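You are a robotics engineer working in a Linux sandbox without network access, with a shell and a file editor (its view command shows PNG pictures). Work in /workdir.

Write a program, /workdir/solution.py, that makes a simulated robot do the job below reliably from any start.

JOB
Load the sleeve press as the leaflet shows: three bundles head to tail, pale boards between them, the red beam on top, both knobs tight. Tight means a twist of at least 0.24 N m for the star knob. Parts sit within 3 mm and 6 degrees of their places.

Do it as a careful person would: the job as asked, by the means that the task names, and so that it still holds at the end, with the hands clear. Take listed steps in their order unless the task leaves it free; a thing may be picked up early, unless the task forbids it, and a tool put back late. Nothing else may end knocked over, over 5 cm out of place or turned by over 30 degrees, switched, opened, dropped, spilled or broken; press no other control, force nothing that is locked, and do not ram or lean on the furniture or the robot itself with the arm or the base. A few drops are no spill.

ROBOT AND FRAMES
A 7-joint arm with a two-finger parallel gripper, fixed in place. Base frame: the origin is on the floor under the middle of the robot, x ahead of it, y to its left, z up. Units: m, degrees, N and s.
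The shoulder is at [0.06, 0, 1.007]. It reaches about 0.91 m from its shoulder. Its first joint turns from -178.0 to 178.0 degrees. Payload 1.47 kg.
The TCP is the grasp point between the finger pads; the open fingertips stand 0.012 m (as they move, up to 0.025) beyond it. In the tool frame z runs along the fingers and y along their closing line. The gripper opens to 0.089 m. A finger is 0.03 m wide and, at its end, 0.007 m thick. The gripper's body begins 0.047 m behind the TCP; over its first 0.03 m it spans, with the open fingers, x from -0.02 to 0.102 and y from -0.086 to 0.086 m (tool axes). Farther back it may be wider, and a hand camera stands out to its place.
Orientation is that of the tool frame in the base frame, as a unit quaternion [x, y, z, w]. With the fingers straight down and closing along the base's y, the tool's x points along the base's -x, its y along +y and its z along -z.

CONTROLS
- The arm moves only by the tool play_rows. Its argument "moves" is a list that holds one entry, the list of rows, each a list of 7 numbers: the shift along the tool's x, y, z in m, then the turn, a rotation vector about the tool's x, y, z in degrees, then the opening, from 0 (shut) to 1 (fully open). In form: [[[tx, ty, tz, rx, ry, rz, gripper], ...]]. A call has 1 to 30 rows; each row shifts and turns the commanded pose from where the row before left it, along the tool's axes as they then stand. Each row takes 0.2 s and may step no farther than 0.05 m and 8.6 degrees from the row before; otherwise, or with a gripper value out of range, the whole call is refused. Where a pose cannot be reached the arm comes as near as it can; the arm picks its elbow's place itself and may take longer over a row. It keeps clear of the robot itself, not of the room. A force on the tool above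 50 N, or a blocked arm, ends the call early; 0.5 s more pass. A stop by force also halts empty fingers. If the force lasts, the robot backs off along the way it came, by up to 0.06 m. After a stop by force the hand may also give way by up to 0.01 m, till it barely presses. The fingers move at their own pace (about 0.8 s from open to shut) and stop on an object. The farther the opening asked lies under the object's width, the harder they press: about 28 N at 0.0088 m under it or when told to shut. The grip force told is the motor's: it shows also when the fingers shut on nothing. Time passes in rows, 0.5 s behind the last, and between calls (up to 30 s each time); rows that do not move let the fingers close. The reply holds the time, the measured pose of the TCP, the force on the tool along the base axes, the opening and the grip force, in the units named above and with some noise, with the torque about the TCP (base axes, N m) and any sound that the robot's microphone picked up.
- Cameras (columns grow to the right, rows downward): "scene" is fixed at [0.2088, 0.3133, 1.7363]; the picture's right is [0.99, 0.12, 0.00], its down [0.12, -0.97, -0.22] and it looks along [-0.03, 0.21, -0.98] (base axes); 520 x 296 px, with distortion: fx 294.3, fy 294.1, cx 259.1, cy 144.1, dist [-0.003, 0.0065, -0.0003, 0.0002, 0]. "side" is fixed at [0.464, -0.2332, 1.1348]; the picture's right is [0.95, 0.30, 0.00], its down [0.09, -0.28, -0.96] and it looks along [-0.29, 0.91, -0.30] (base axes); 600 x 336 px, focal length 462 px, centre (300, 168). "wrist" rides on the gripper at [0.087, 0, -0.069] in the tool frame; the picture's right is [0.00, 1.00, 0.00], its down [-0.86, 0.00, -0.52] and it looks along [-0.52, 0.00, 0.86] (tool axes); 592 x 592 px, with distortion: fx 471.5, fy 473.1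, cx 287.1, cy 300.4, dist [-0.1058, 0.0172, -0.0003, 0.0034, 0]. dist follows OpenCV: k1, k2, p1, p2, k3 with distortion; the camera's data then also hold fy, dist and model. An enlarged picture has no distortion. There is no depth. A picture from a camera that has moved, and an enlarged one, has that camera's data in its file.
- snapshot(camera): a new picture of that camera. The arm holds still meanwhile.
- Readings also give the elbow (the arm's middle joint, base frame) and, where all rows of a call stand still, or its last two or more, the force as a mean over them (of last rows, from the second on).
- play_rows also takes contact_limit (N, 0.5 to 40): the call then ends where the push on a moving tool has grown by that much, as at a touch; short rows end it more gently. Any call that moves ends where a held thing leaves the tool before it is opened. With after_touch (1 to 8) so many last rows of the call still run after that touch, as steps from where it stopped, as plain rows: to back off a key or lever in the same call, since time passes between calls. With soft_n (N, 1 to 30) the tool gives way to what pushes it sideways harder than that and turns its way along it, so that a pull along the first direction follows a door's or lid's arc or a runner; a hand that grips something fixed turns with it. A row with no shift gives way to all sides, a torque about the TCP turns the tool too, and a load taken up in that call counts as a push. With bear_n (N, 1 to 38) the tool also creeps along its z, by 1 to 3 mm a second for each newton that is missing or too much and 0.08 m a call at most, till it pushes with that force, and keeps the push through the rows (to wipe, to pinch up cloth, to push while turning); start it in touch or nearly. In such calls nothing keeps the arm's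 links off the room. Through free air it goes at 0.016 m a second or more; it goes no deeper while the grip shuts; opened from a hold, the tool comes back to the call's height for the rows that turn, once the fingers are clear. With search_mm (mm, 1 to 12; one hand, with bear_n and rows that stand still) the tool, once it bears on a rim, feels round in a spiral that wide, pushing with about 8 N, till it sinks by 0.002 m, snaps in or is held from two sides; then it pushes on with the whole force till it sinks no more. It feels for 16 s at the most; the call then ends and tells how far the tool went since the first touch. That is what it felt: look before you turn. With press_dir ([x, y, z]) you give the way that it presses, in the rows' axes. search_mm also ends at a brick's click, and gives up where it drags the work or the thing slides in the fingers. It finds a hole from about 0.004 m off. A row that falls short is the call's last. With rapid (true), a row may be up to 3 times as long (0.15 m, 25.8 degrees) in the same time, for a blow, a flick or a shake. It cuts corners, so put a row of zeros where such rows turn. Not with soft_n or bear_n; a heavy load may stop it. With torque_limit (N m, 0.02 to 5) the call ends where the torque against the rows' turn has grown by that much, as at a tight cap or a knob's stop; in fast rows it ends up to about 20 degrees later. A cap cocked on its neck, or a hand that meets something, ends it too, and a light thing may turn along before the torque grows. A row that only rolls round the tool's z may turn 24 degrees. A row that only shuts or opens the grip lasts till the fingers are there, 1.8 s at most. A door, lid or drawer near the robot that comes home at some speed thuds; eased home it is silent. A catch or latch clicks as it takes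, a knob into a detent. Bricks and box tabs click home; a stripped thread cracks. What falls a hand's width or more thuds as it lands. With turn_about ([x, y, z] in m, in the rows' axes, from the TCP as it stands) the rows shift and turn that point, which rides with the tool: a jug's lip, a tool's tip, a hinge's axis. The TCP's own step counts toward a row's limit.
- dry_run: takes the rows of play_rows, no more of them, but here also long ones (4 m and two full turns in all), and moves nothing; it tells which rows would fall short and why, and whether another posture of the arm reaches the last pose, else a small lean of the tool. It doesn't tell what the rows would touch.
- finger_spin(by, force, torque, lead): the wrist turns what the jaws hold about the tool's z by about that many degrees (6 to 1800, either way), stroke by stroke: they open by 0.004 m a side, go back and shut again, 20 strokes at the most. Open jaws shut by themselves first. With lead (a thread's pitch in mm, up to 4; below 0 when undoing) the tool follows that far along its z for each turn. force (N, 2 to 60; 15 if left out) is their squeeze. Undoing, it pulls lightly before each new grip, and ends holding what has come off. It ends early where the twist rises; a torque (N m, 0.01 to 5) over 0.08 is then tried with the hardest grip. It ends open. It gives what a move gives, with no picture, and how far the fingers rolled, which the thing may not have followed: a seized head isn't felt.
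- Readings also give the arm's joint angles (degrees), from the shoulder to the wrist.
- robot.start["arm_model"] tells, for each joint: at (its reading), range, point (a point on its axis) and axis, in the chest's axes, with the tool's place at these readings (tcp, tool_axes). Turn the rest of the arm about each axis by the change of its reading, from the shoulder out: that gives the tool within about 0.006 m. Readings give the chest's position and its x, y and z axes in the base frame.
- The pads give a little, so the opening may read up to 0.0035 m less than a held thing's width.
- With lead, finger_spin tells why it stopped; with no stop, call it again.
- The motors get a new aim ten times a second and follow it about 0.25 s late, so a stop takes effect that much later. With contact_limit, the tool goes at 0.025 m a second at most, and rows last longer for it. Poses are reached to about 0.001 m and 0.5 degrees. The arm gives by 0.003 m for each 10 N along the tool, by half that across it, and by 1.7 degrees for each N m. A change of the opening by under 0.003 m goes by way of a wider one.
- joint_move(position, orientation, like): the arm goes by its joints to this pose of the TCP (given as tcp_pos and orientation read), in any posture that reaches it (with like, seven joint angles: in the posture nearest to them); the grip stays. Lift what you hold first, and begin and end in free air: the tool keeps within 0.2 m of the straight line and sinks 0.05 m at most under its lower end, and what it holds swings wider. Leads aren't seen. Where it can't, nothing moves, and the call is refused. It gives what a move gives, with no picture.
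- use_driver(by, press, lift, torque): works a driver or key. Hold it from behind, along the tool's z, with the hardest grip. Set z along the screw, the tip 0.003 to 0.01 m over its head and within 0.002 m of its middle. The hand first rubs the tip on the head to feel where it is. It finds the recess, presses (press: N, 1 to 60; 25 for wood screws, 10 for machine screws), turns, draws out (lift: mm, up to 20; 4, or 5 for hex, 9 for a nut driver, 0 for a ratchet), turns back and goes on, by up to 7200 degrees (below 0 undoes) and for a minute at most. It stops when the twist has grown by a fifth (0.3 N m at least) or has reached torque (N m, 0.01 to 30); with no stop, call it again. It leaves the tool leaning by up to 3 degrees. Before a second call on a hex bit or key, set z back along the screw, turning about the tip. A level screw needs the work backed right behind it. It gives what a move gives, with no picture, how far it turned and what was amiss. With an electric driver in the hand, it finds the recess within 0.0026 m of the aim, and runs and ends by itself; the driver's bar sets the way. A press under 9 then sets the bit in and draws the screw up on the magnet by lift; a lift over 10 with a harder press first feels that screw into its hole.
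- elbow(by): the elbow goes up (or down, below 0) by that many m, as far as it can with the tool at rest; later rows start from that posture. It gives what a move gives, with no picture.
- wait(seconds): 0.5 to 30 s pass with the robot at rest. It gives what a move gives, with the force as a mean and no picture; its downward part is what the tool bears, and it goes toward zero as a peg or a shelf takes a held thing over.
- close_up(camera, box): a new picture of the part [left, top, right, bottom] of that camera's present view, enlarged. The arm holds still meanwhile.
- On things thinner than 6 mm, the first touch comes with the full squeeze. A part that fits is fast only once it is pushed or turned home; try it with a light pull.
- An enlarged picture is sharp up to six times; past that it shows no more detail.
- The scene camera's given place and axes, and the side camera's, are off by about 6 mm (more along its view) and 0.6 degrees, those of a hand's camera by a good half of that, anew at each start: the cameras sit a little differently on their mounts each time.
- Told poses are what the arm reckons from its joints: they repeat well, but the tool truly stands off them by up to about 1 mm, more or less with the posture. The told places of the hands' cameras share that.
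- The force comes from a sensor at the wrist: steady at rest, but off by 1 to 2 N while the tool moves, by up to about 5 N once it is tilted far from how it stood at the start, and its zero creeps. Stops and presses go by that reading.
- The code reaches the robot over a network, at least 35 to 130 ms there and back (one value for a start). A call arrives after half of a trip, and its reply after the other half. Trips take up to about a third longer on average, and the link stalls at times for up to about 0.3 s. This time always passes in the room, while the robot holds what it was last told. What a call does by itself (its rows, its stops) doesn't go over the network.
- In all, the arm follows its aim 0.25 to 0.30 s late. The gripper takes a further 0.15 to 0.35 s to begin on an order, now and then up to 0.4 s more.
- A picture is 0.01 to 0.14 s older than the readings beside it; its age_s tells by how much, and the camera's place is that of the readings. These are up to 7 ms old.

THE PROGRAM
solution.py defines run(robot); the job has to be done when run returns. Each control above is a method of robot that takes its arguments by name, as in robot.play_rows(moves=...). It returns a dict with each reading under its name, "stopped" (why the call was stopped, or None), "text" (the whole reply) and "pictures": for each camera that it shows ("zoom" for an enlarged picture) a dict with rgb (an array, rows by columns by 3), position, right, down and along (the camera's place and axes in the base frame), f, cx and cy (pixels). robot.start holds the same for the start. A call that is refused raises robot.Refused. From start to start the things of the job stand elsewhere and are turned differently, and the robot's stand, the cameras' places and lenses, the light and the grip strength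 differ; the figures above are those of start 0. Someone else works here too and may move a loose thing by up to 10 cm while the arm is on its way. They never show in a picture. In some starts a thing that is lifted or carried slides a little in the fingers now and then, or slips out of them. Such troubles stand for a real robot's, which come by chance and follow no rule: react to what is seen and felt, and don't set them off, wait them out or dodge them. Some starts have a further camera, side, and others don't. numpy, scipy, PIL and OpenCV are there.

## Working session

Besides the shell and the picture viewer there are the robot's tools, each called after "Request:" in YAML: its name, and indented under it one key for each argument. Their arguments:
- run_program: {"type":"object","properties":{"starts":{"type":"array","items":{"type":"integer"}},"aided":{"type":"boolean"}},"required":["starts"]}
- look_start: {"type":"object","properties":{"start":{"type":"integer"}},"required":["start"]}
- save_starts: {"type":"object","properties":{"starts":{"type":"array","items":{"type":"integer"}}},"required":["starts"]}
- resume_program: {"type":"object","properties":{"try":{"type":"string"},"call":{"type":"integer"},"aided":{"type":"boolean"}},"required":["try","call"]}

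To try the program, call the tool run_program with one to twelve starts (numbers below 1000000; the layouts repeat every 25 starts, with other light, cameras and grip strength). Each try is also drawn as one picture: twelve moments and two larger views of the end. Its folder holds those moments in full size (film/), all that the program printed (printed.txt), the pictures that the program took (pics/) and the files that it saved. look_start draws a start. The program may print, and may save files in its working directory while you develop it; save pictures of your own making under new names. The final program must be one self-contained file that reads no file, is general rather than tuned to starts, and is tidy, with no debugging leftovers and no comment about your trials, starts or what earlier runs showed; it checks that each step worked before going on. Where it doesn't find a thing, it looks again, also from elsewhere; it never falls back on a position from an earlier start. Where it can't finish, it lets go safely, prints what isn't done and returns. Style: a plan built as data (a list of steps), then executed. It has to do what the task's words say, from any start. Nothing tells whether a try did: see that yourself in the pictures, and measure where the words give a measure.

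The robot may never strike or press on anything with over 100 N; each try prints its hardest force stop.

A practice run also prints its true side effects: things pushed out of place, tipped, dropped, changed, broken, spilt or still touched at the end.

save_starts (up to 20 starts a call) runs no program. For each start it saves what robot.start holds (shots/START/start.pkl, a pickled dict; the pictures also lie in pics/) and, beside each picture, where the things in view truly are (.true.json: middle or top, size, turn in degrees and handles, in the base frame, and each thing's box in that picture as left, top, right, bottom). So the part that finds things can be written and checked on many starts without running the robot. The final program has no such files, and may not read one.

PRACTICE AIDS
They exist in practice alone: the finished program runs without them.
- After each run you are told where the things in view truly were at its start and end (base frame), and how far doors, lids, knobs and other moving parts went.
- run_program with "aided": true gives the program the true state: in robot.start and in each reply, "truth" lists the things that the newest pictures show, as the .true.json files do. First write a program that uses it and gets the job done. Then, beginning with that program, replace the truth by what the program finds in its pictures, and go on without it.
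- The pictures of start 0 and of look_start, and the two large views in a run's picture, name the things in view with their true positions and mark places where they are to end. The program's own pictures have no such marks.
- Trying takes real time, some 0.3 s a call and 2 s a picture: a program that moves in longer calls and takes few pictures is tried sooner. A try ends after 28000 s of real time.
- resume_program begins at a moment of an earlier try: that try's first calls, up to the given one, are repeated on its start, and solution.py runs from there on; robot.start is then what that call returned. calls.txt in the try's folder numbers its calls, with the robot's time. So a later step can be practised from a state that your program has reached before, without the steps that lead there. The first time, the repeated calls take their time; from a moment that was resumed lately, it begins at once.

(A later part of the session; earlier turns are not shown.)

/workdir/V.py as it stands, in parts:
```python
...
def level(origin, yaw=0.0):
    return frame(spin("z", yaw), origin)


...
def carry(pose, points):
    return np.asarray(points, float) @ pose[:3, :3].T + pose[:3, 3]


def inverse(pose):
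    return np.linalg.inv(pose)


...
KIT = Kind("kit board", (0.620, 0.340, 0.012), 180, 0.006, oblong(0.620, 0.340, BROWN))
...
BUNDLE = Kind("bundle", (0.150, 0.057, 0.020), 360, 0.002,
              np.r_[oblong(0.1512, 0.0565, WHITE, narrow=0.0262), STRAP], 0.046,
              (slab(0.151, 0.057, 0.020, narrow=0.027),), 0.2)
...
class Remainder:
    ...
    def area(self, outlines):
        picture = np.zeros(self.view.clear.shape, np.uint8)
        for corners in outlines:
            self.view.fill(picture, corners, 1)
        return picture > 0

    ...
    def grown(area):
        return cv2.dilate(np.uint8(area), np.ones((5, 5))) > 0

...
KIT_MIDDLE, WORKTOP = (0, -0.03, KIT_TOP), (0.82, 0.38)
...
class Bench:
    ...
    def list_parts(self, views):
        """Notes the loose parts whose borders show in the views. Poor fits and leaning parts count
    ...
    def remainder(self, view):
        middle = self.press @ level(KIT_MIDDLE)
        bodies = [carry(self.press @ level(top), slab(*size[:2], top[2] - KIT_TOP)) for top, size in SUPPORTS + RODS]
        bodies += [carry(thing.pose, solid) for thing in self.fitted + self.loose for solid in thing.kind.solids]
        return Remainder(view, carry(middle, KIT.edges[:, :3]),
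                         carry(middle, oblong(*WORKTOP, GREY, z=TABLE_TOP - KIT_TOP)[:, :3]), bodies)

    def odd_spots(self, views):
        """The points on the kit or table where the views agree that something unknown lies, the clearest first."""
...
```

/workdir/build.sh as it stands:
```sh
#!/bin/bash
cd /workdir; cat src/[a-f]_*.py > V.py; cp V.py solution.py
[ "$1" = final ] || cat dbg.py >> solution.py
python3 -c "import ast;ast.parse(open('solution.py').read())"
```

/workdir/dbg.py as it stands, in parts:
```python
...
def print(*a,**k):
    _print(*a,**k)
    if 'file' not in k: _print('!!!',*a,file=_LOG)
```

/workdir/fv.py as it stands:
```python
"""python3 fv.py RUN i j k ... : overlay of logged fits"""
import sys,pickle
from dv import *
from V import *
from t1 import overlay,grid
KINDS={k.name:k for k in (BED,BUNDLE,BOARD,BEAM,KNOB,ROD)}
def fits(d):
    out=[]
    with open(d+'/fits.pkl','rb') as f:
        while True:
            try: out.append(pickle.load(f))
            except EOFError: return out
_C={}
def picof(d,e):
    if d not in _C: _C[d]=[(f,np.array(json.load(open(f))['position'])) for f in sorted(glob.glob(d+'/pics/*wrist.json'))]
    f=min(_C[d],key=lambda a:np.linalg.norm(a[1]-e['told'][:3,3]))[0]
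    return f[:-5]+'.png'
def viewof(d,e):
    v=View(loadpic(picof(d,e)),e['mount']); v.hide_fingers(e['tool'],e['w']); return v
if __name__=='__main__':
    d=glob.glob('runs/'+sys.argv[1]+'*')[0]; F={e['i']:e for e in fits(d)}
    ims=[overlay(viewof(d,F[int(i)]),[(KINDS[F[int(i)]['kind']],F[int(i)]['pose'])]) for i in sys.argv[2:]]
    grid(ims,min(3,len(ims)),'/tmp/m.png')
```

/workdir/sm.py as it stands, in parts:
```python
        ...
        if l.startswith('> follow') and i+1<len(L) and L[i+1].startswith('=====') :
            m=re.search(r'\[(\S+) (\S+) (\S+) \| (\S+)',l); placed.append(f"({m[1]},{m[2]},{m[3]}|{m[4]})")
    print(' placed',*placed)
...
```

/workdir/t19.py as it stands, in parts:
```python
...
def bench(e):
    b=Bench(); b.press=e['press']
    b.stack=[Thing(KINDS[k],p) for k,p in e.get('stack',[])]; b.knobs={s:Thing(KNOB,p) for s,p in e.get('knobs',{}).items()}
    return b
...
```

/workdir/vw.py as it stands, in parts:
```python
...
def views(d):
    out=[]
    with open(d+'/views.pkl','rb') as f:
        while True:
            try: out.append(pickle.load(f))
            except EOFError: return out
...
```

Request:
run_program:
  starts: [1001,1002,1003,1005,1007,1010,1011,1014]
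  aided: true

```text
start 1001: the program ran to its end; ended at 747 s after 421 calls; force stops 0; side effects: none; picture: runs/034_start1001/film.png
truly, at the start (base frame, m): yellow strapped bundle middle [0.437, 0.51, 0.762], turned -87.0 degrees; pale pressing board middle [0.605, 0.582, 0.767], turned 0.0 degrees; yellow strapped bundle middle [0.437, 0.32, 0.762], turned -92.0 degrees; pale pressing board middle [0.605, 0.497, 0.767], turned 0.0 degrees; yellow strapped bundle middle [0.437, 0.13, 0.762], turned -86.0 degrees; red beam middle [0.605, 0.145, 0.77], turned 0.0 degrees; star knob middle [0.548, 0.043, 0.762], turned -24.0 degrees; star knob middle [0.651, 0.048, 0.762], turned -136.0 degrees
truly, at the end (base frame, m): yellow strapped bundle middle [0.586, 0.321, 0.778], turned -90.0 degrees; pale pressing board middle [0.585, 0.319, 0.823], turned 89.0 degrees; yellow strapped bundle middle [0.585, 0.321, 0.808], turned 90.0 degrees; pale pressing board middle [0.585, 0.32, 0.793], turned 90.0 degrees; yellow strapped bundle middle [0.584, 0.321, 0.838], turned -90.0 degrees; red beam middle [0.585, 0.321, 0.856], turned 90.0 degrees; star knob middle [0.585, 0.414, 0.882], turned 2.0 degrees; star knob middle [0.585, 0.226, 0.882], turned -92.0 degrees; iron press bed middle [0.585, 0.32, 0.816], turned -90.0 degrees; press kit board middle [0.555, 0.32, 0.751], turned -90.0 degrees; press leaflet middle [0.911, 0.267, 0.873], turned -95.0 degrees
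lay the third bundle, wide end to the right: the bundle isn't seen as it was
lay the third bundle, wide end to the right: injected drop of the bundle
lay the red beam: injected drop of the beam
set a knob on the left rod: injected drop of the knob
The press is loaded and both knobs are tight.

start 1002: the program ran to its end; ended at 889 s after 480 calls; force stops 0; side effects: none; picture: runs/034_start1002/film.png
truly, at the start (base frame, m): yellow strapped bundle middle [0.387, 0.51, 0.762], turned -87.0 degrees; pale pressing board middle [0.555, 0.582, 0.767], turned 0.0 degrees; yellow strapped bundle middle [0.417, 0.33, 0.762], turned -110.0 degrees; pale pressing board middle [0.555, 0.497, 0.767], turned 0.0 degrees; yellow strapped bundle middle [0.387, 0.13, 0.762], turned -86.0 degrees; red beam middle [0.555, 0.145, 0.77], turned 0.0 degrees; star knob middle [0.505, 0.06, 0.762], turned -90.0 degrees; star knob middle [0.579, 0.055, 0.762], turned -57.0 degrees
truly, at the end (base frame, m): yellow strapped bundle middle [0.536, 0.321, 0.778], turned -90.0 degrees; pale pressing board middle [0.535, 0.32, 0.823], turned 90.0 degrees; yellow strapped bundle middle [0.535, 0.32, 0.808], turned 90.0 degrees; pale pressing board middle [0.536, 0.32, 0.793], turned 90.0 degrees; yellow strapped bundle middle [0.536, 0.32, 0.838], turned -90.0 degrees; red beam middle [0.535, 0.321, 0.856], turned 90.0 degrees; star knob middle [0.535, 0.226, 0.882], turned 70.0 degrees; star knob middle [0.535, 0.414, 0.882], turned -24.0 degrees; iron press bed middle [0.535, 0.32, 0.816], turned -90.0 degrees; press kit board middle [0.505, 0.32, 0.751], turned -90.0 degrees; press leaflet middle [0.849, 0.273, 0.873], turned -98.0 degrees
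lay the first bundle, wide end to the right: injected drop of the bundle
lay the first board: injected drop of the board
lay the third bundle, wide end to the right: injected drop of the bundle
lay the red beam: injected drop of the beam
set a knob on the left rod: injected drop of the knob
set a knob on the right rod: injected drop of the knob
The press is loaded and both knobs are tight.

start 1003: the program ran to its end; ended at 853 s after 473 calls; force stops 0; side effects: none; picture: runs/034_start1003/film.png
truly, at the start (base frame, m): yellow strapped bundle middle [-0.016, 0.564, 0.762], turned -42.0 degrees; pale pressing board middle [0.052, 0.733, 0.767], turned 45.0 degrees; yellow strapped bundle middle [0.14, 0.441, 0.762], turned -80.0 degrees; pale pressing board middle [0.112, 0.673, 0.767], turned 45.0 degrees; yellow strapped bundle middle [0.252, 0.295, 0.762], turned -41.0 degrees; red beam middle [0.361, 0.424, 0.77], turned 45.0 degrees; star knob middle [0.409, 0.332, 0.762], turned -103.0 degrees; star knob middle [0.445, 0.389, 0.762], turned -45.0 degrees; iron press bed middle [0.223, 0.534, 0.816], turned -45.0 degrees; press kit board middle [0.202, 0.513, 0.751], turned -45.0 degrees
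truly, at the end (base frame, m): yellow strapped bundle middle [0.223, 0.535, 0.778], turned -45.0 degrees; pale pressing board middle [0.222, 0.535, 0.823], turned 135.0 degrees; yellow strapped bundle middle [0.222, 0.534, 0.808], turned 135.0 degrees; pale pressing board middle [0.223, 0.534, 0.793], turned 135.0 degrees; yellow strapped bundle middle [0.222, 0.536, 0.838], turned -45.0 degrees; red beam middle [0.223, 0.535, 0.856], turned 135.0 degrees; star knob middle [0.289, 0.468, 0.882], turned -90.0 degrees; star knob middle [0.156, 0.6, 0.882], turned -7.0 degrees; iron press bed middle [0.223, 0.534, 0.816], turned -45.0 degrees; press kit board middle [0.202, 0.513, 0.751], turned -45.0 degrees; press leaflet middle [0.484, 0.716, 0.873], turned -43.0 degrees
lay the first board: injected drop of the board
lay the second board: injected drop of the board
lay the red beam: injected drop of the beam
set a knob on the left rod: injected drop of the knob
set a knob on the right rod: injected drop of the knob
The press is loaded and both knobs are tight.

start 1005: the program ran to its end; ended at 961 s after 532 calls; force stops 0; side effects: none; picture: runs/034_start1005/film.png
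truly, at the start (base frame, m): yellow strapped bundle middle [0.09, 0.528, 0.762], turned -42.0 degrees; pale pressing board middle [0.158, 0.698, 0.767], turned 45.0 degrees; yellow strapped bundle middle [0.228, 0.416, 0.762], turned -71.0 degrees; pale pressing board middle [0.218, 0.638, 0.767], turned 45.0 degrees; yellow strapped bundle middle [0.359, 0.26, 0.762], turned -41.0 degrees; red beam middle [0.467, 0.389, 0.77], turned 45.0 degrees; star knob middle [0.491, 0.293, 0.762], turned -45.0 degrees; star knob middle [0.552, 0.354, 0.762], turned -45.0 degrees; press kit board middle [0.308, 0.477, 0.751], turned -45.0 degrees; iron press bed middle [0.329, 0.499, 0.816], turned -45.0 degrees
truly, at the end (base frame, m): yellow strapped bundle middle [0.329, 0.499, 0.778], turned -45.0 degrees; pale pressing board middle [0.329, 0.499, 0.823], turned 135.0 degrees; yellow strapped bundle middle [0.329, 0.499, 0.808], turned 135.0 degrees; pale pressing board middle [0.329, 0.499, 0.793], turned 135.0 degrees; yellow strapped bundle middle [0.329, 0.5, 0.838], turned -45.0 degrees; red beam middle [0.329, 0.499, 0.856], turned 135.0 degrees; star knob middle [0.395, 0.432, 0.882], turned -66.0 degrees; star knob middle [0.262, 0.565, 0.882], turned -4.0 degrees; iron press bed middle [0.329, 0.499, 0.816], turned -45.0 degrees; press kit board middle [0.308, 0.477, 0.751], turned -45.0 degrees; press leaflet middle [0.604, 0.613, 0.873], turned -49.0 degrees
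lay the first bundle, wide end to the right: the bundle isn't seen as it was
lay the first bundle, wide end to the right: the part slipped out of the fingers
lay the third bundle, wide end to the right: injected drop of the bundle
set a knob on the left rod: injected drop of the knob
set a knob on the right rod: injected drop of the knob
set a knob on the right rod: the knob isn't seen as it was
set a knob on the right rod: there is no way to get at the knob
set a knob on the right rod: there is no way to get at the knob
The press is loaded and both knobs are tight.

start 1007: the program ran to its end; ended at 1721 s after 825 calls; force stops 0; side effects: none; picture: runs/034_start1007/film.png
truly, at the start (base frame, m): yellow strapped bundle middle [0.125, 0.634, 0.762], turned -42.0 degrees; pale pressing board middle [0.193, 0.804, 0.767], turned 45.0 degrees; yellow strapped bundle middle [0.286, 0.492, 0.762], turned -158.0 degrees; pale pressing board middle [0.253, 0.744, 0.767], turned 45.0 degrees; yellow strapped bundle middle [0.394, 0.366, 0.762], turned -41.0 degrees; red beam middle [0.502, 0.495, 0.77], turned 45.0 degrees; star knob middle [0.527, 0.4, 0.762], turned -45.0 degrees; star knob middle [0.587, 0.46, 0.762], turned -45.0 degrees; press kit board middle [0.343, 0.583, 0.751], turned -45.0 degrees; iron press bed middle [0.364, 0.605, 0.816], turned -45.0 degrees
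truly, at the end (base frame, m): yellow strapped bundle middle [0.365, 0.606, 0.778], turned -45.0 degrees; pale pressing board middle [0.363, 0.605, 0.823], turned 135.0 degrees; yellow strapped bundle middle [0.364, 0.605, 0.808], turned 134.0 degrees; pale pressing board middle [0.364, 0.605, 0.793], turned 135.0 degrees; yellow strapped bundle middle [0.355, 0.601, 0.838], turned -49.0 degrees; red beam middle [0.364, 0.605, 0.857], turned 135.0 degrees; star knob middle [0.298, 0.671, 0.882], turned -32.0 degrees; star knob middle [0.431, 0.538, 0.882], turned -150.0 degrees; iron press bed middle [0.364, 0.605, 0.816], turned -45.0 degrees; press kit board middle [0.343, 0.583, 0.751], turned -45.0 degrees; press leaflet middle [0.645, 0.79, 0.873], turned -45.0 degrees
lay the first board: injected drop of the board
lay the first board: the part slipped out of the fingers
lay the first board: the part slipped out of the fingers
lay the second board: injected drop of the board
lay the second board: the part slipped out of the fingers
lay the third bundle, wide end to the right: injected drop of the bundle
lay the third bundle, wide end to the right: no bundle can be gripped
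lay the third bundle, wide end to the right: no bundle can be gripped
lay the red beam: injected drop of the beam
lay the red beam: the beam isn't seen as it was
set a knob on the left rod: injected drop of the knob
set a knob on the right rod: injected drop of the knob
The press is loaded and both knobs are tight.

start 1010: the program ran to its end; ended at 1225 s after 643 calls; force stops 0; side effects: none; picture: runs/034_start1010/film.png
truly, at the start (base frame, m): yellow strapped bundle middle [0.09, 0.528, 0.762], turned -42.0 degrees; pale pressing board middle [0.158, 0.698, 0.767], turned 45.0 degrees; yellow strapped bundle middle [0.224, 0.394, 0.762], turned -47.0 degrees; pale pressing board middle [0.218, 0.638, 0.767], turned 45.0 degrees; yellow strapped bundle middle [0.359, 0.26, 0.762], turned -41.0 degrees; red beam middle [0.467, 0.389, 0.77], turned 45.0 degrees; star knob middle [0.491, 0.293, 0.762], turned -45.0 degrees; star knob middle [0.552, 0.354, 0.762], turned -45.0 degrees; iron press bed middle [0.329, 0.499, 0.816], turned -45.0 degrees; press kit board middle [0.308, 0.477, 0.751], turned -45.0 degrees
truly, at the end (base frame, m): yellow strapped bundle middle [0.33, 0.499, 0.778], turned -45.0 degrees; pale pressing board middle [0.329, 0.499, 0.823], turned 135.0 degrees; yellow strapped bundle middle [0.329, 0.499, 0.808], turned 135.0 degrees; pale pressing board middle [0.33, 0.499, 0.793], turned 135.0 degrees; yellow strapped bundle middle [0.33, 0.499, 0.838], turned -45.0 degrees; red beam middle [0.33, 0.498, 0.856], turned 135.0 degrees; star knob middle [0.396, 0.432, 0.882], turned -23.0 degrees; star knob middle [0.263, 0.565, 0.882], turned -48.0 degrees; iron press bed middle [0.329, 0.498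, 0.816], turned -45.0 degrees; press kit board middle [0.308, 0.477, 0.751], turned -45.0 degrees; press leaflet middle [0.456, 0.769, 0.873], turned -44.0 degrees
lay the second bundle, wide end to the left: injected drop of the bundle
lay the third bundle, wide end to the right: the bundle isn't seen as it was
lay the third bundle, wide end to the right: injected drop of the bundle
lay the third bundle, wide end to the right: the part slipped out of the fingers
lay the red beam: injected drop of the beam
lay the red beam: the beam isn't seen as it was
lay the red beam: the top bundle has been knocked aside
lay the red beam: the part slipped out of the fingers
set a knob on the left rod: injected drop of the knob
The press is loaded and both knobs are tight.

start 1011: the program ran to its end; ended at 7315 s after 2514 calls; force stops 0; side effects: none; picture: runs/034_start1011/film.png
truly, at the start (base frame, m): yellow strapped bundle middle [-0.016, 0.564, 0.762], turned -42.0 degrees; pale pressing board middle [0.052, 0.733, 0.767], turned 45.0 degrees; yellow strapped bundle middle [0.118, 0.429, 0.762], turned -47.0 degrees; pale pressing board middle [0.112, 0.673, 0.767], turned 45.0 degrees; yellow strapped bundle middle [0.252, 0.295, 0.762], turned -41.0 degrees; red beam middle [0.361, 0.424, 0.77], turned 45.0 degrees; star knob middle [0.385, 0.329, 0.762], turned -45.0 degrees; star knob middle [0.445, 0.389, 0.762], turned -45.0 degrees; iron press bed middle [0.223, 0.534, 0.816], turned -45.0 degrees; press kit board middle [0.202, 0.513, 0.751], turned -45.0 degrees
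truly, at the end (base frame, m): yellow strapped bundle middle [0.223, 0.535, 0.778], turned -45.0 degrees; pale pressing board middle [0.198, 0.651, 0.78], turned 136.0 degrees; yellow strapped bundle middle [0.223, 0.533, 0.808], turned 135.0 degrees; pale pressing board middle [0.222, 0.534, 0.793], turned 135.0 degrees; yellow strapped bundle middle [0.252, 0.295, 0.762], turned -41.0 degrees; red beam middle [0.361, 0.424, 0.77], turned 45.0 degrees; star knob middle [0.385, 0.329, 0.762], turned -45.0 degrees; star knob middle [0.445, 0.389, 0.762], turned -45.0 degrees; press kit board middle [0.202, 0.513, 0.751], turned -45.0 degrees; iron press bed middle [0.223, 0.534, 0.816], turned -45.0 degrees
lay the first board: injected drop of the board
lay the second bundle, wide end to the left: injected drop of the bundle
lay the second board: injected drop of the board
lay the second board: no board can be gripped
lay the second board: no board can be gripped
lay the second board: no board can be gripped
lay the second board: no board can be gripped
lay the second board: no board can be gripped
lay the second board: no board can be gripped
lay the second board: no board can be gripped
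lay the second board: no board can be gripped
lay the second board: no board can be gripped
Not done: lay the second board; lay the third bundle, wide end to the right; lay the red beam; set a knob on the left rod; set a knob on the right rod; take the hand away

start 1014: the program ran to its end; ended at 826 s after 441 calls; force stops 0; side effects: none; picture: runs/034_start1014/film.png
truly, at the start (base frame, m): yellow strapped bundle middle [0.387, 0.46, 0.762], turned -87.0 degrees; pale pressing board middle [0.555, 0.532, 0.767], turned 0.0 degrees; yellow strapped bundle middle [0.387, 0.27, 0.762], turned -92.0 degrees; pale pressing board middle [0.555, 0.447, 0.767], turned 0.0 degrees; yellow strapped bundle middle [0.387, 0.08, 0.762], turned -86.0 degrees; red beam middle [0.555, 0.095, 0.77], turned 0.0 degrees; star knob middle [0.505, 0.01, 0.762], turned -90.0 degrees; star knob middle [0.59, 0.01, 0.762], turned -90.0 degrees; press kit board middle [0.505, 0.27, 0.751], turned -90.0 degrees; iron press bed middle [0.535, 0.27, 0.816], turned -90.0 degrees
truly, at the end (base frame, m): yellow strapped bundle middle [0.536, 0.271, 0.778], turned -90.0 degrees; pale pressing board middle [0.536, 0.27, 0.823], turned 90.0 degrees; yellow strapped bundle middle [0.536, 0.271, 0.808], turned 90.0 degrees; pale pressing board middle [0.536, 0.27, 0.793], turned 90.0 degrees; yellow strapped bundle middle [0.537, 0.27, 0.838], turned -90.0 degrees; red beam middle [0.536, 0.271, 0.856], turned 90.0 degrees; star knob middle [0.535, 0.364, 0.882], turned -57.0 degrees; star knob middle [0.535, 0.176, 0.882], turned 13.0 degrees; iron press bed middle [0.535, 0.27, 0.816], turned -90.0 degrees; press kit board middle [0.505, 0.27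, 0.751], turned -90.0 degrees; press leaflet middle [0.852, 0.344, 0.873], turned -87.0 degrees
lay the first bundle, wide end to the right: injected drop of the bundle
lay the first board: injected drop of the board
lay the third bundle, wide end to the right: the part slipped out of the fingers
set a knob on the left rod: injected drop of the knob
set a knob on the right rod: injected drop of the knob
The press is loaded and both knobs are tight.
```

```bash
cd /workdir; grep -n '^TRUTH\|^FOUND\|^!!!\|^DROP\|^> plan_\|^=====' runs/034_start1011/dbg.txt | sed -n '18,48p' | sed -e 's/knob([^)]*)//g; s/beam([^)]*)//' | cut -c1-230
```

```text
217:!!! lay the second bundle, wide end to the left: injected drop of the bundle
232:TRUTH   board(-1,0,25 y-180 t180) board(-262,19,-1 y90 t0) bundle(-1,0,10 y0 t0) bundle(189,-149,-6 y4 t0) bundle(7,-90,18 y67 t20)  
233:FOUND bundle(190,-148,-6 y4 t0) board(-262,20,-1 y90 t0)    bundle(8,-90,18 y67 t19) stack 2
234:> plan_shift bundle take [7.7 -97.4 35.0 | h68.9 t23.2] off -2 open 16 put [1.5 -115.0 12.5 | h180.0 t5.0] slant 0
235:> plan_shift bundle take [7.7 -97.4 35.0 | h68.9 t23.2] off -2 open 16 put [1.5 -115.0 12.5 | h180.0 t5.0] slant 0
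266:TRUTH   board(-1,0,25 y-180 t180) board(-262,19,-1 y90 t0) bundle(-1,0,10 y0 t0) bundle(1,-117,-6 y-180 t0) bundle(189,-149,-6 y4 t0)  
267:FOUND bundle(1,-115,-6 y180 t0) bundle(190,-148,-6 y4 t0)    board(-263,20,-1 y90 t0) stack 2
304:===== lay the second board
327:DROP board 0.62 [-38.9 3.6 157.8 | h173.0 t20.0]
328:!!! lay the second board: injected drop of the board
350:TRUTH   board(-0,-1,25 y-180 t180) board(-100,48,10 y-180 t54) bundle(-1,0,10 y0 t0) bundle(189,-149,-6 y4 t0) bundle(2,-3,40 y-179 t0)  
351:FOUND bundle(2,-1,40 y-179 t0) bundle(190,-148,-6 y4 t0)    board(-75,47,9 y-2 t50) stack 2
352:> plan_shift bundle take [5.6 -1.4 64.1 | h-179.1 t13.0] off -4 open 16 put [3.9 -115.0 18.1 | h180.0 t13.0] slant 0
353:> plan_shift bundle take [5.6 -1.4 64.1 | h-179.1 t13.0] off -4 open 16 put [3.9 -115.0 18.1 | h180.0 t13.0] slant 0
400:TRUTH   board(-0,-1,25 y-180 t180) board(-100,48,10 y-180 t54) bundle(-0,-115,-6 y-180 t0) bundle(-1,0,10 y0 t0) bundle(189,-149,-6 y4 t0)  
401:FOUND bundle(0,-114,-6 y180 t0) bundle(190,-148,-6 y4 t0)    board(-65,44,9 y175 t50) stack 2
402:> plan_shift board None
403:> plan_drag board touch [-64.5 43.6 57.8 | h-95.0 t0.0] pull [ 3. 40.  0.]
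434:TRUTH   board(-0,-2,25 y-180 t180) board(-101,64,12 y-179 t90) bundle(-0,-115,-6 y-180 t0) bundle(-1,0,10 y0 t0) bundle(189,-149,-6 y4 t0)  
435:FOUND bundle(-0,-114,-6 y180 t0) bundle(190,-148,-6 y4 t0)    board(120,-270,60 y35 t56) stack 2
481:> plan_shift board None
482:> plan_drag board touch [90.8 -290.0 140.8 | h35.0 t15.0] pull [-23.  33.   0.]
518:TRUTH   board(-1,-1,25 y-180 t180) board(-101,64,12 y-179 t90) bundle(-1,0,10 y0 t0) bundle(0,-1,40 y-180 t0) bundle(189,-149,-6 y4 t0)  
519:FOUND bundle(190,-148,-6 y4 t0)    board(104,-242,16 y-165 t50) stack 3
520:> plan_shift board None
521:> plan_drag board touch [70.2 -250.6 64.9 | h-165.0 t0.0] pull [-10.  39.   0.]
570:TRUTH   board(-1,-1,25 y-180 t180) board(-101,64,12 y-179 t90) bundle(-1,0,10 y0 t0) bundle(0,-1,40 y-180 t0) bundle(189,-149,-6 y4 t0)  
571:FOUND bundle(190,-148,-6 y4 t0)    board(68,-232,31 y-175 t51) stack 3
572:> plan_shift board None
573:> plan_drag board touch [68.3 -232.2 85.4 | h-175.0 t0.0] pull [-4. 40.  0.]
613:TRUTH   board(-1,-1,25 y-180 t180) board(-101,64,12 y-179 t90) bundle(-1,0,10 y0 t0) bundle(0,-1,40 y-180 t0) bundle(189,-149,-6 y4 t0)  
```

```bash
cd /workdir; grep -n '^TRUTH\|^FOUND\|^!!!\|^DROP\|^> plan_\|^=====' runs/034_start1007/dbg.txt | sed -n '/third bundle/,/left rod/p' | sed -e 's/knob([^)]*)//g; s/board([^)]*)//g; s/bundle([-0-9]*,[-0-9]*,[14]0 [^)]*)//g' | uniq -f1 | cut -c1-170 | head -90
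```

```text
424:===== lay the third bundle, wide end to the right
445:DROP bundle 0.78 [4.0 -0.7 157.1 | h-179.9 t13.0]
446:!!! lay the third bundle, wide end to the right: injected drop of the bundle
461:TRUTH  beam(174,20,2 y90 t0)     bundle(40,-79,-6 y1 t180)  
462:FOUND bundle(41,-78,-6 y1 t0) beam(175,20,2 y90 t0)   stack 4
463:> plan_shift bundle None
464:> plan_drag bundle touch [40.5 -77.9 28.5 | h0.9 t0.0] pull [  1. -40.   0.]
487:TRUTH  beam(174,20,2 y90 t0)     bundle(41,-85,-6 y-3 t180)  
488:FOUND bundle(41,-84,-6 y-3 t0) beam(175,20,2 y90 t0)   stack 4
489:> plan_shift bundle None
490:> plan_drag bundle touch [41.5 -84.1 28.5 | h-3.3 t0.0] pull [ -2. -40.   0.]
510:TRUTH  beam(174,20,2 y90 t0)     bundle(41,-86,-6 y-3 t180)  
511:FOUND bundle(41,-85,-6 y-3 t0) beam(175,20,2 y90 t0)   stack 4
512:> plan_shift bundle None
513:> plan_drag bundle touch [41.4 -84.7 28.5 | h-3.4 t0.0] pull [ -2. -40.   0.]
533:TRUTH  beam(174,20,2 y90 t0)     bundle(43,-81,-6 y-6 t180)  
534:FOUND bundle(43,-80,-6 y-6 t0) beam(175,20,2 y90 t0)   stack 4
535:> plan_shift bundle None
536:> plan_drag bundle touch [43.3 -79.8 28.5 | h-6.0 t0.0] pull [ -4. -40.   0.]
558:TRUTH  beam(174,20,2 y90 t0)     bundle(43,-81,-6 y-6 t180)  
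559:FOUND bundle(43,-80,-6 y-6 t0) beam(175,20,2 y90 t0)   stack 4
560:> plan_shift bundle None
561:> plan_drag bundle touch [43.3 -80.3 28.5 | h-6.0 t0.0] pull [ -4. -40.   0.]
581:TRUTH  beam(174,20,2 y90 t0)     bundle(43,-81,-6 y-6 t180)  
582:FOUND bundle(44,-80,-6 y-6 t0) beam(175,20,2 y90 t0)   stack 4
583:> plan_shift bundle None
584:> plan_drag bundle touch [43.5 -80.0 28.5 | h-6.1 t0.0] pull [ -4. -40.   0.]
604:TRUTH  beam(174,20,2 y90 t0)     bundle(43,-82,-6 y-6 t180)  
605:FOUND bundle(43,-81,-6 y-6 t0) beam(175,20,2 y90 t0)   stack 4
606:!!! lay the third bundle, wide end to the right: no bundle can be gripped
622:TRUTH  beam(174,20,2 y90 t0)     bundle(43,-82,-6 y-6 t180)  
623:FOUND bundle(43,-81,-6 y-6 t0) beam(176,20,2 y90 t0)   stack 4
624:> plan_shift bundle None
625:> plan_drag bundle touch [43.3 -80.6 28.5 | h-6.3 t0.0] pull [ -4. -40.   0.]
645:TRUTH  beam(174,20,2 y90 t0)     bundle(43,-82,-6 y-6 t180)  
646:FOUND bundle(44,-81,-6 y-6 t0) beam(175,20,2 y90 t0)   stack 4
647:> plan_shift bundle None
648:> plan_drag bundle touch [43.6 -81.0 28.5 | h-6.4 t0.0] pull [ -4. -40.   0.]
668:TRUTH  beam(174,20,2 y90 t0)     bundle(43,-85,-6 y-8 t180)  
669:FOUND bundle(43,-84,-6 y-8 t0) beam(175,20,2 y90 t0)   stack 4
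670:> plan_shift bundle None
671:> plan_drag bundle touch [43.3 -83.8 28.5 | h-8.4 t0.0] pull [ -6. -40.   0.]
693:TRUTH  beam(174,20,2 y90 t0)     bundle(43,-85,-6 y-8 t180)  
694:FOUND bundle(43,-84,-6 y-8 t0) beam(176,20,2 y90 t0)   stack 4
695:> plan_shift bundle None
696:> plan_drag bundle touch [43.3 -84.1 28.5 | h-8.5 t0.0] pull [ -6. -40.   0.]
716:TRUTH  beam(174,20,2 y90 t0)     bundle(43,-85,-6 y-9 t180)  
717:FOUND bundle(43,-84,-6 y-9 t0) beam(176,20,2 y90 t0)   stack 4
718:> plan_shift bundle None
719:> plan_drag bundle touch [43.4 -84.4 28.5 | h-8.6 t0.0] pull [ 24. -32.   0.]
740:TRUTH  beam(174,20,2 y90 t0)     bundle(43,-85,-6 y-9 t180)  
741:FOUND bundle(43,-85,-6 y-9 t0) beam(175,20,2 y90 t0)   stack 4
742:> plan_shift bundle None
743:> plan_drag bundle touch [43.4 -84.7 28.5 | h-8.7 t0.0] pull [ 24. -32.   0.]
766:TRUTH  beam(174,20,2 y90 t0)     bundle(43,-87,-6 y-9 t180)  
767:FOUND bundle(43,-85,-6 y-9 t0) beam(175,20,2 y90 t0)   stack 4
768:!!! lay the third bundle, wide end to the right: no bundle can be gripped
783:TRUTH  beam(174,20,2 y90 t0)     bundle(43,-87,-6 y-9 t180)  
784:FOUND bundle(43,-85,-6 y-9 t0) beam(175,20,2 y90 t0)   stack 4
785:> plan_shift bundle take [91.4 -92.3 14.9 | h171.2 t32.0] off 49 open 9 put [88.6 -115.0 14.9 | h-180.0 t32.0] slant 0
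852:===== lay the red beam
873:DROP beam 0.87 [-31.4 -0.1 157.0 | h-180.0 t8.0]
874:!!! lay the red beam: injected drop of the beam
889:TRUTH  beam(25,-12,88 y150 t0)     bundle(-5,-9,70 y-4 t180)  
890:FOUND   beam(26,-12,88 y150 t0) stack 5
927:!!! lay the red beam: the beam isn't seen as it was
942:TRUTH  beam(-1,-0,89 y-180 t0)     bundle(-5,-9,70 y-4 t180)  
943:FOUND   beam(-0,1,89 y-180 t3) stack 5
978:===== set a knob on the left rod
```

```bash
cd /workdir; cat > dr.py <<'E'
"""effects of drags: python3 dr.py 029 030 ..."""
import sys,glob,re,numpy as np
def things(l): return [(m[0],np.array(list(map(float,m[1:])))) for m in re.findall(r'(\w+)\((-?\d+),(-?\d+),(-?\d+) y(-?\d+) t(\d+)',l)]
for r in sys.argv[1:]:
  for d in sorted(glob.glob('runs/'+r+'*')):
    L=[l for l in open(d+'/dbg.txt') if l.startswith(('TRUTH','> plan_drag'))]; out=[]; last=None
    for i,l in enumerate(L):
        if l.startswith('> plan_drag'):
            kind=l.split()[2]
            if 'None' in l: out.append(kind+' None'); continue
            p=np.array(list(map(float,re.search(r'\[(\S+) (\S+)',l).groups())))
            b=[x for x in L[:i] if x.startswith('TRUTH')][-1]; a=[x for x in L[i:] if x.startswith('TRUTH')][:1]
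            near=lambda s:min((t[1] for t in things(s) if t[0]==kind),key=lambda v:np.hypot(*(v[:2]-p)),default=np.zeros(5))
            if a:
                u,v=near(b),near(a[0]); k=(kind,*np.round(u[:2]/15),u[4]//20)
                if k!=last: out.append(f"{kind}{u.astype(int).tolist()}->{v.astype(int).tolist()}".replace(' ',''))
                last=k
    if out: print(d[5:],*out[:6])
E
python3 dr.py 028 029 030 031 034; grep -n 'silhouette' runs/034_start1011/dbg.txt | head -8; cat t22.py; cat vw.py | head -30
```

```text
029_start1003 board[-150,18,2,105,4]->[-162,32,-1,104,0]
030_start1003 knob[142,-21,-1,-82,45]->[141,-7,-2,-53,46] knob[141,-7,-2,-53,46]->[144,-17,-5,-56,5] knob[144,-17,-5,-56,5]->[147,-11,-2,-41,46] knob[147,-11,-2,-41,46]->[147,-17,-2,-50,46]
030_start1009 knob[128,36,-3,10,22]->[129,23,-2,20,46] knob None knob[129,23,-2,20,46]->[128,31,-2,2,25] knob[128,31,-2,2,25]->[129,25,-2,11,45] knob[129,25,-2,11,45]->[131,38,-2,-27,46] knob[131,38,-2,-27,46]->[137,38,1,-95,90]
031_start1001 beam[144,9,1,104,11]->[148,12,-1,108,4]
031_start1012 board None board None board[-109,85,25,129,154]->[-109,85,25,129,154] board None
034_start1001 bundle[42,-70,5,9,90]->[48,-97,-6,6,180]
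034_start1005 knob None knob None knob[68,59,-3,95,19]->[72,72,-2,99,46]
034_start1007 bundle[40,-79,-6,1,180]->[41,-85,-6,-3,180] bundle[41,-85,-6,-3,180]->[41,-86,-6,-3,180] bundle[43,-81,-6,-6,180]->[43,-81,-6,-6,180] bundle[43,-85,-6,-8,180]->[43,-85,-6,-8,180]
034_start1010 bundle[77,-66,-6,-5,0]->[77,-66,-6,-5,0]
034_start1011 board[-100,48,10,-180,54]->[-101,64,12,-179,90] board[0,-2,25,-180,180]->[-1,-1,25,-180,180]
349:    silhouette board [-74.5 51.0 11.9 | -2.5 p0.0 r-50.0] cover 30693 share 0.70
399:    silhouette board [-64.2 47.4 11.9 | 175.0 p0.0 r50.0] cover 26552 share 0.70
433:    silhouette board [118.7 -265.8 63.1 | 35.0 p30.0 r-50.0] cover 30811 share 0.89
507:    silhouette board [15.3 32.3 13.8 | -16.2 p1.0 r-50.0] cover 3409 share 0.24
517:    silhouette board [102.9 -237.9 19.5 | -165.0 p4.0 r50.0] cover 31038 share 0.64
549:    silhouette board [-4.3 21.0 12.0 | -25.0 p0.0 r90.0] cover 1343 share 0.12
559:    silhouette board [172.0 -232.4 21.4 | 0.0 p5.0 r-50.0] cover 32430 share 0.56
569:    silhouette board [67.3 -228.4 34.1 | -175.0 p12.0 r50.0] cover 39275 share 0.66
# replay logged surveys offline: list_parts, inspect, plan_shift/drag
from t19 import *
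import V as VV
def ft(b,pose):
    pose=inverse(b.press)@pose
    return '[%.0f %.0f %.0f h%.0f t%.0f]'%(*pose[:3,3]*1000,heading_of(pose),np.degrees(np.arcsin(pose[2,0])))
def replay(d,k):
    V=[e for e in views(d) if e['survey']==k and any(w in('survey','inspect') for w in e['who'])]
    vs=[viewof(d,x) for x in V]; b=bench(V[0]); T=truth_of(V); t0=time.time()
    top=b.stack.pop() if b.stack and b.stack[-1].kind is BUNDLE else None
    b.list_parts(vs[:6])
    if top and not b.take_in(0.002):
        if b.covering(top) and all(p.kind is not BUNDLE for p in b.intruders): b.stack.append(top)
    t1=time.time()
    spots=b.odd_spots(vs[:6]); k2=6
    for spot in spots:
        if b.missing and all(gap(level(spot),p.pose)>0.03 for p in b.loose):
            groups=[vs[i:i+3] for i in range(6,len(vs),3)]
            g=min(groups,key=lambda g:np.linalg.norm(np.mean([v.project(spot[None])[0] for v in g],0)-(290,210)),default=[])
            rem=[b.remainder(v) for v in vs[:6]+g]
            R=[(*fit_silhouette(rem,kind,spot),kind) for kind in b.missing]
            print('      spot',(carry(inverse(b.press),spot)*1000).round(),[(r[3].name,round(r[0]),round(r[1],2),centre(r[3],r[2],b.press).round().tolist(),round(slant_of(r[2]))) for r in R])
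            b.loose+=[Thing(k,p) for _,s,p,k in sorted(R,key=lambda r:-r[0]) if s>.6][:1]
    print(d[5:],k,report(b,T),'stack',len(b.stack),'%.0f+%.0fs'%(t1-t0,time.time()-t1))
    for p in b.loose:
        if not b.lies_flat(p):
            t0=time.time(); g=b.plan_shift(p)
            if g: print('      shift',p.kind.name,ft(b,p.pose@g.tool),'off %.0f'%(g.tool[0,3]*1000),ft(b,g.place@g.tool),'slant %.0f S%.2f %.2f'%(slant_of(g.place),stretch(p.pose@g.tool),stretch(g.place@g.tool)),'%.0fs'%(time.time()-t0))
            else:
                r=b.plan_drag(p); print('      drag',p.kind.name,r and (ft(b,r[0]),(r[1]@b.press[:3,:3]*1000).round()),'%.0fs'%(time.time()-t0))
    return b
if __name__=='__main__':
    for a in sys.argv[1:]:
        r,ks=a.split(':')
        for k in ks.split(','): replay(rd(r),int(k))
from fv import *
def views(d):
    out=[]
    with open(d+'/views.pkl','rb') as f:
        while True:
            try: out.append(pickle.load(f))
            except EOFError: return out
def rd(r): return glob.glob('runs/'+r+'*')[0]
def truth_of(V):
    T={}
    for e in V:
        for t in e['truth']:
            if any(n in t['name'] for n in('bundle','pressing','beam','knob')):
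                k={'bundle':'bundle','board':'board','beam':'beam','knob':'knob'}[t['name'].split()[-1]]
                c=carry(inverse(e['press']),t['centre'])*1000
                if not any(k==a and np.linalg.norm(c-b)<3 for a,b,_,_ in T.values()): T[len(T)]=(k,c,wrap(t['yaw']-yaw_of(e['press'])),t['tilt'])
    return list(T.values())
def st(t): return f"{t[0]}({t[1][0]:.0f},{t[1][1]:.0f},{t[1][2]:.0f} y{t[2]:.0f} t{t[3]})"
```

```bash
cd /workdir; ./build.sh; cat > t29.py <<'E'
# remainder weights of a survey
from t22 import *
d=rd(sys.argv[1]); k=int(sys.argv[2])
V=[e for e in views(d) if e['survey']==k and any(w in('survey','inspect') for w in e['who'])]
vs=[viewof(d,x) for x in V]; b=bench(V[0])
top=b.stack.pop() if b.stack and b.stack[-1].kind is BUNDLE else None
b.list_parts(vs[:6])
ims=[]
for i in map(int,sys.argv[3:]):
    v=vs[i]; w=b.remainder(v).weights; im=np.clip(v.rgb-8,0,255).astype(np.uint8); o=im.copy()
    o[w>0]=(255,0,255); o[w==0]//=3
    ims.append(np.vstack([cv2.resize(im,(400,400)),cv2.resize(o,(400,400))]))
cv2.imwrite('/tmp/m.png',np.hstack(ims)[:,:,::-1]); print(len(vs),[(carry(inverse(b.press),s)*1000).round() for s in b.odd_spots(vs[:6])])
E
grep -c '^FOUND' runs/034_start1011/dbg.txt; grep -n '^FOUND' runs/034_start1011/dbg.txt | cut -c1-20 | head -10 | tr '\n' ' '; python3 t29.py 034_start1011 8 0 1 3 5
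```

```text
71
47:FOUND bundle(-0,- 124:FOUND bundle(-0, 156:FOUND bundle(0,- 233:FOUND bundle(190 267:FOUND bundle(1,- 351:FOUND bundle(2,- 401:FOUND bundle(0,- 435:FOUND bundle(-0, 519:FOUND bundle(190 571:FOUND bundle(190 9 [array([ 242., -188.,  -16.])]
```

View /tmp/m.png

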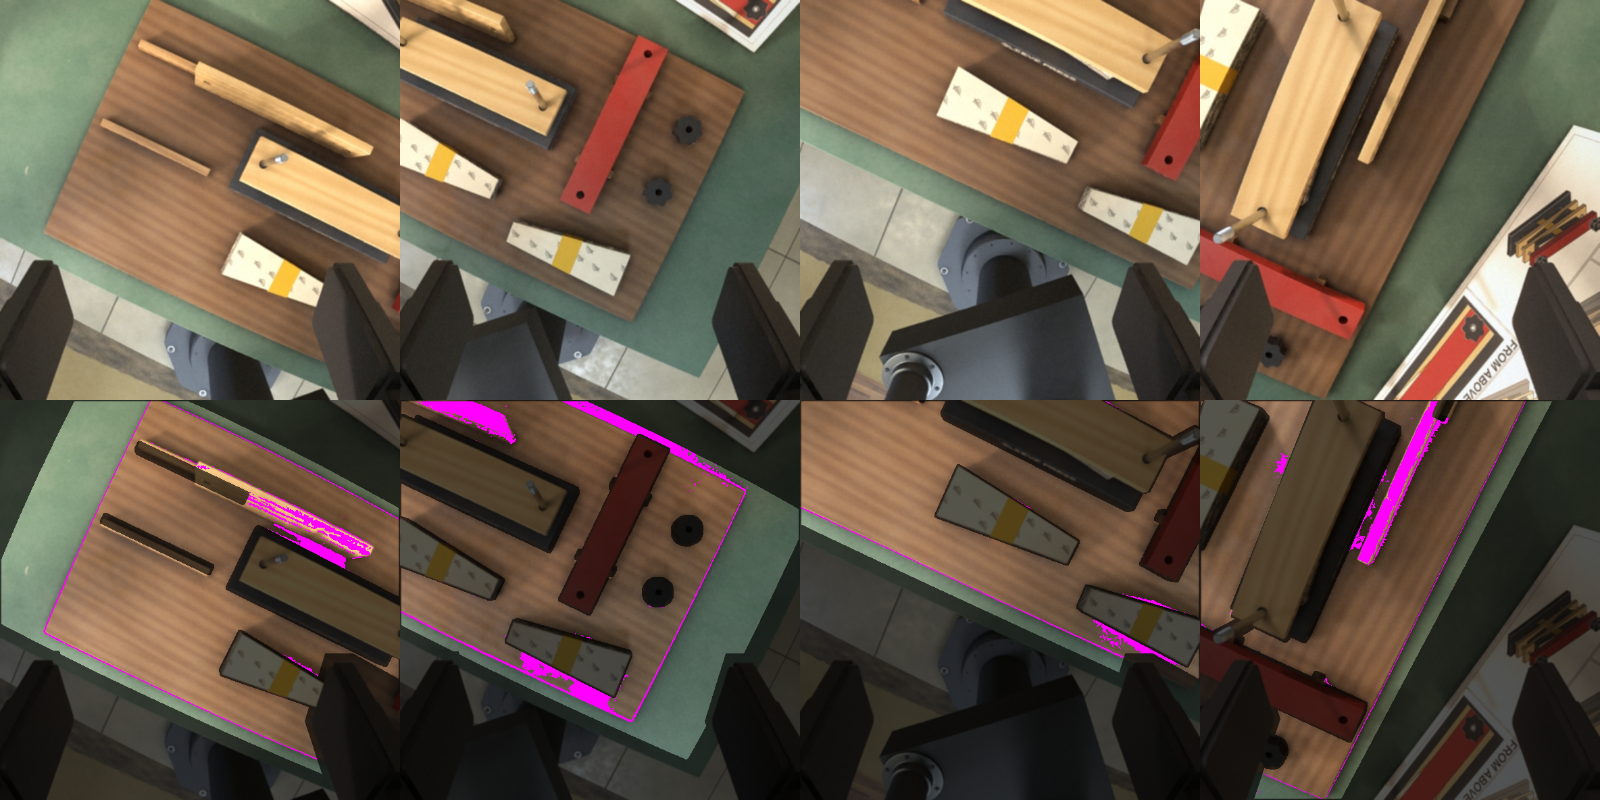

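```bash
cd /workdir
cat t19.py | head -30; cat > t30.py <<'E'
# colour statistics relative to the kit's median, first survey of each logged start
from t22 import *
import pickle
S={}
seen=set()
for d in sorted(glob.glob('runs/029*')+glob.glob('runs/03[014]*')):
    st_=d.split('start')[1]
    if st_ in seen: continue
    seen.add(st_)
    V=[e for e in views(d) if e['survey']==1 and 'survey' in e['who']][:6]
    vs=[viewof(d,x) for x in V]; b=bench(V[0]); b.list_parts(vs)
    for v in vs:
        R=b.remainder(v); L=np.log(v.rgb); F=np.stack([L[...,0]-L[...,1],L[...,2]-L[...,1],L[...,1]],-1)
        kit=R.area([carry(b.press@level(KIT_MIDDLE),KIT.edges[:,:3])]); inner=~R.grown(~kit); sh=R.weights!=0
        if (kit&sh).sum()<5000: continue
        m=np.median(F[kit&sh],0); rng=np.random.default_rng(0)
        def add(name,mask):
            x=F[mask&(v.clear>.5)]-m
            if len(x)>50: S.setdefault(name,[]).append(x[rng.integers(0,len(x),400 if name!='kit' else 3000)])
        add('kit',inner&sh); add('table',sh&~R.grown(kit))
        for t in b.loose:
            whole=~R.grown(~R.area([carry(t.pose,s) for s in t.kind.solids])); top=R.area([t.top()])
            add(t.kind.name,whole&top); add(t.kind.name+' side',R.area([carry(t.pose,s) for s in t.kind.solids[:1]])&~R.grown(top)&whole)
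S={k:np.vstack(v) for k,v in S.items()}; pickle.dump(S,open('/tmp/S.pkl','wb'))
for k,x in S.items(): print(k.ljust(12),*[np.percentile(x[:,i],(.5,5,50,95,99.5)).round(2).tolist() for i in range(3)])
E
time python3 t30.py
```

```text
from t15 import *
import sys
def bench(e):
    b=Bench(); b.press=e['press']
    b.stack=[Thing(KINDS[k],p) for k,p in e.get('stack',[])]; b.knobs={s:Thing(KNOB,p) for s,p in e.get('knobs',{}).items()}
    return b
def report(b,T):
    out=[]; used=[]
    for p in b.loose:
        c=centre(p.kind,p.pose,b.press); t=min((t for t in T if t[0]==p.kind.name),key=lambda t:np.linalg.norm(t[1]-c),default=None)
        if t is None or np.linalg.norm(t[1]-c)>15: out.append(f"FALSE {p.kind.name}({c[0]:.0f},{c[1]:.0f},{c[2]:.0f})"); continue
        used.append(id(t)); out.append(f"{p.kind.name[:2]} e{np.linalg.norm(t[1]-c):.1f}"+(f" t{t[3]}/{slant_of(p.pose):.0f}" if t[3] or slant_of(p.pose)>.01 else '')+('' if b.lies_flat(p) else '^'))
    return ' | '.join(out)+' MISSING '*bool(b.missing)+' '.join(st(t) for t in T if id(t) not in used and KINDS[t[0]] in b.missing and np.hypot(*t[1][:2])>5)
if __name__=='__main__':
  for d in sorted(glob.glob('runs/028*')):
    V=views(d); e=V[-1]
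    W=V[-9:-3]; vs=[viewof(d,x) for x in W]; b=bench(e); t0=time.time(); b.list_parts(vs)
    print('     drop ',report(b,truth_of(V[-9:])),[(carry(inverse(b.press),s)*1000).round().tolist() for s in b.odd_spots(vs)],'%.0fs'%(time.time()-t0))
kit          [-0.09, -0.04, 0.0, 0.03, 0.07] [-0.09, -0.05, 0.0, 0.05, 0.09] [-0.71, -0.36, 0.0, 0.19, 0.3]
table        [-0.48, -0.44, -0.4, -0.36, -0.32] [0.01, 0.05, 0.09, 0.13, 0.16] [-0.56, -0.18, 0.21, 0.44, 0.56]
bundle       [-0.28, -0.25, -0.2, -0.02, 0.0] [-0.8, -0.71, 0.14, 0.22, 0.26] [-0.02, 0.51, 0.79, 0.94, 0.99]
bundle side  [-0.19, -0.18, -0.14, 0.01, 0.11] [-0.81, -0.4, 0.09, 0.17, 0.19] [-1.0, -0.76, -0.28, 0.34, 0.64]
board        [-0.25, -0.2, -0.08, -0.01, 0.04] [-0.23, -0.14, -0.07, 0.02, 0.1] [-0.61, -0.1, 0.68, 0.82, 0.89]
beam         [0.24, 0.37, 0.59, 0.7, 0.83] [-0.06, 0.05, 0.11, 0.18, 0.22] [-1.71, -0.59, -0.26, 0.02, 0.21]
knob         [-0.3, -0.26, -0.21, -0.11, 0.01] [0.01, 0.14, 0.22, 0.26, 0.3] [-2.13, -1.27, -0.45, -0.13, -0.01]
beam side    [0.13, 0.3, 0.6, 0.77, 0.88] [-0.15, -0.1, -0.03, 0.04, 0.09] [-1.19, -1.09, -0.87, -0.64, -0.43]
board side   [-0.09, -0.06, 0.02, 0.13, 0.23] [-0.33, -0.23, -0.11, -0.02, 0.05] [-1.91, -1.57, -0.52, 0.01, 0.16]
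knob side    [-0.16, -0.12, -0.05, 0.01, 0.05] [-0.09, -0.01, 0.1, 0.22, 0.27] [-1.65, -1.53, -1.26, -0.97, -0.79]
real	1m15.787s
user	1m25.985s
sys	0m0.440s
```

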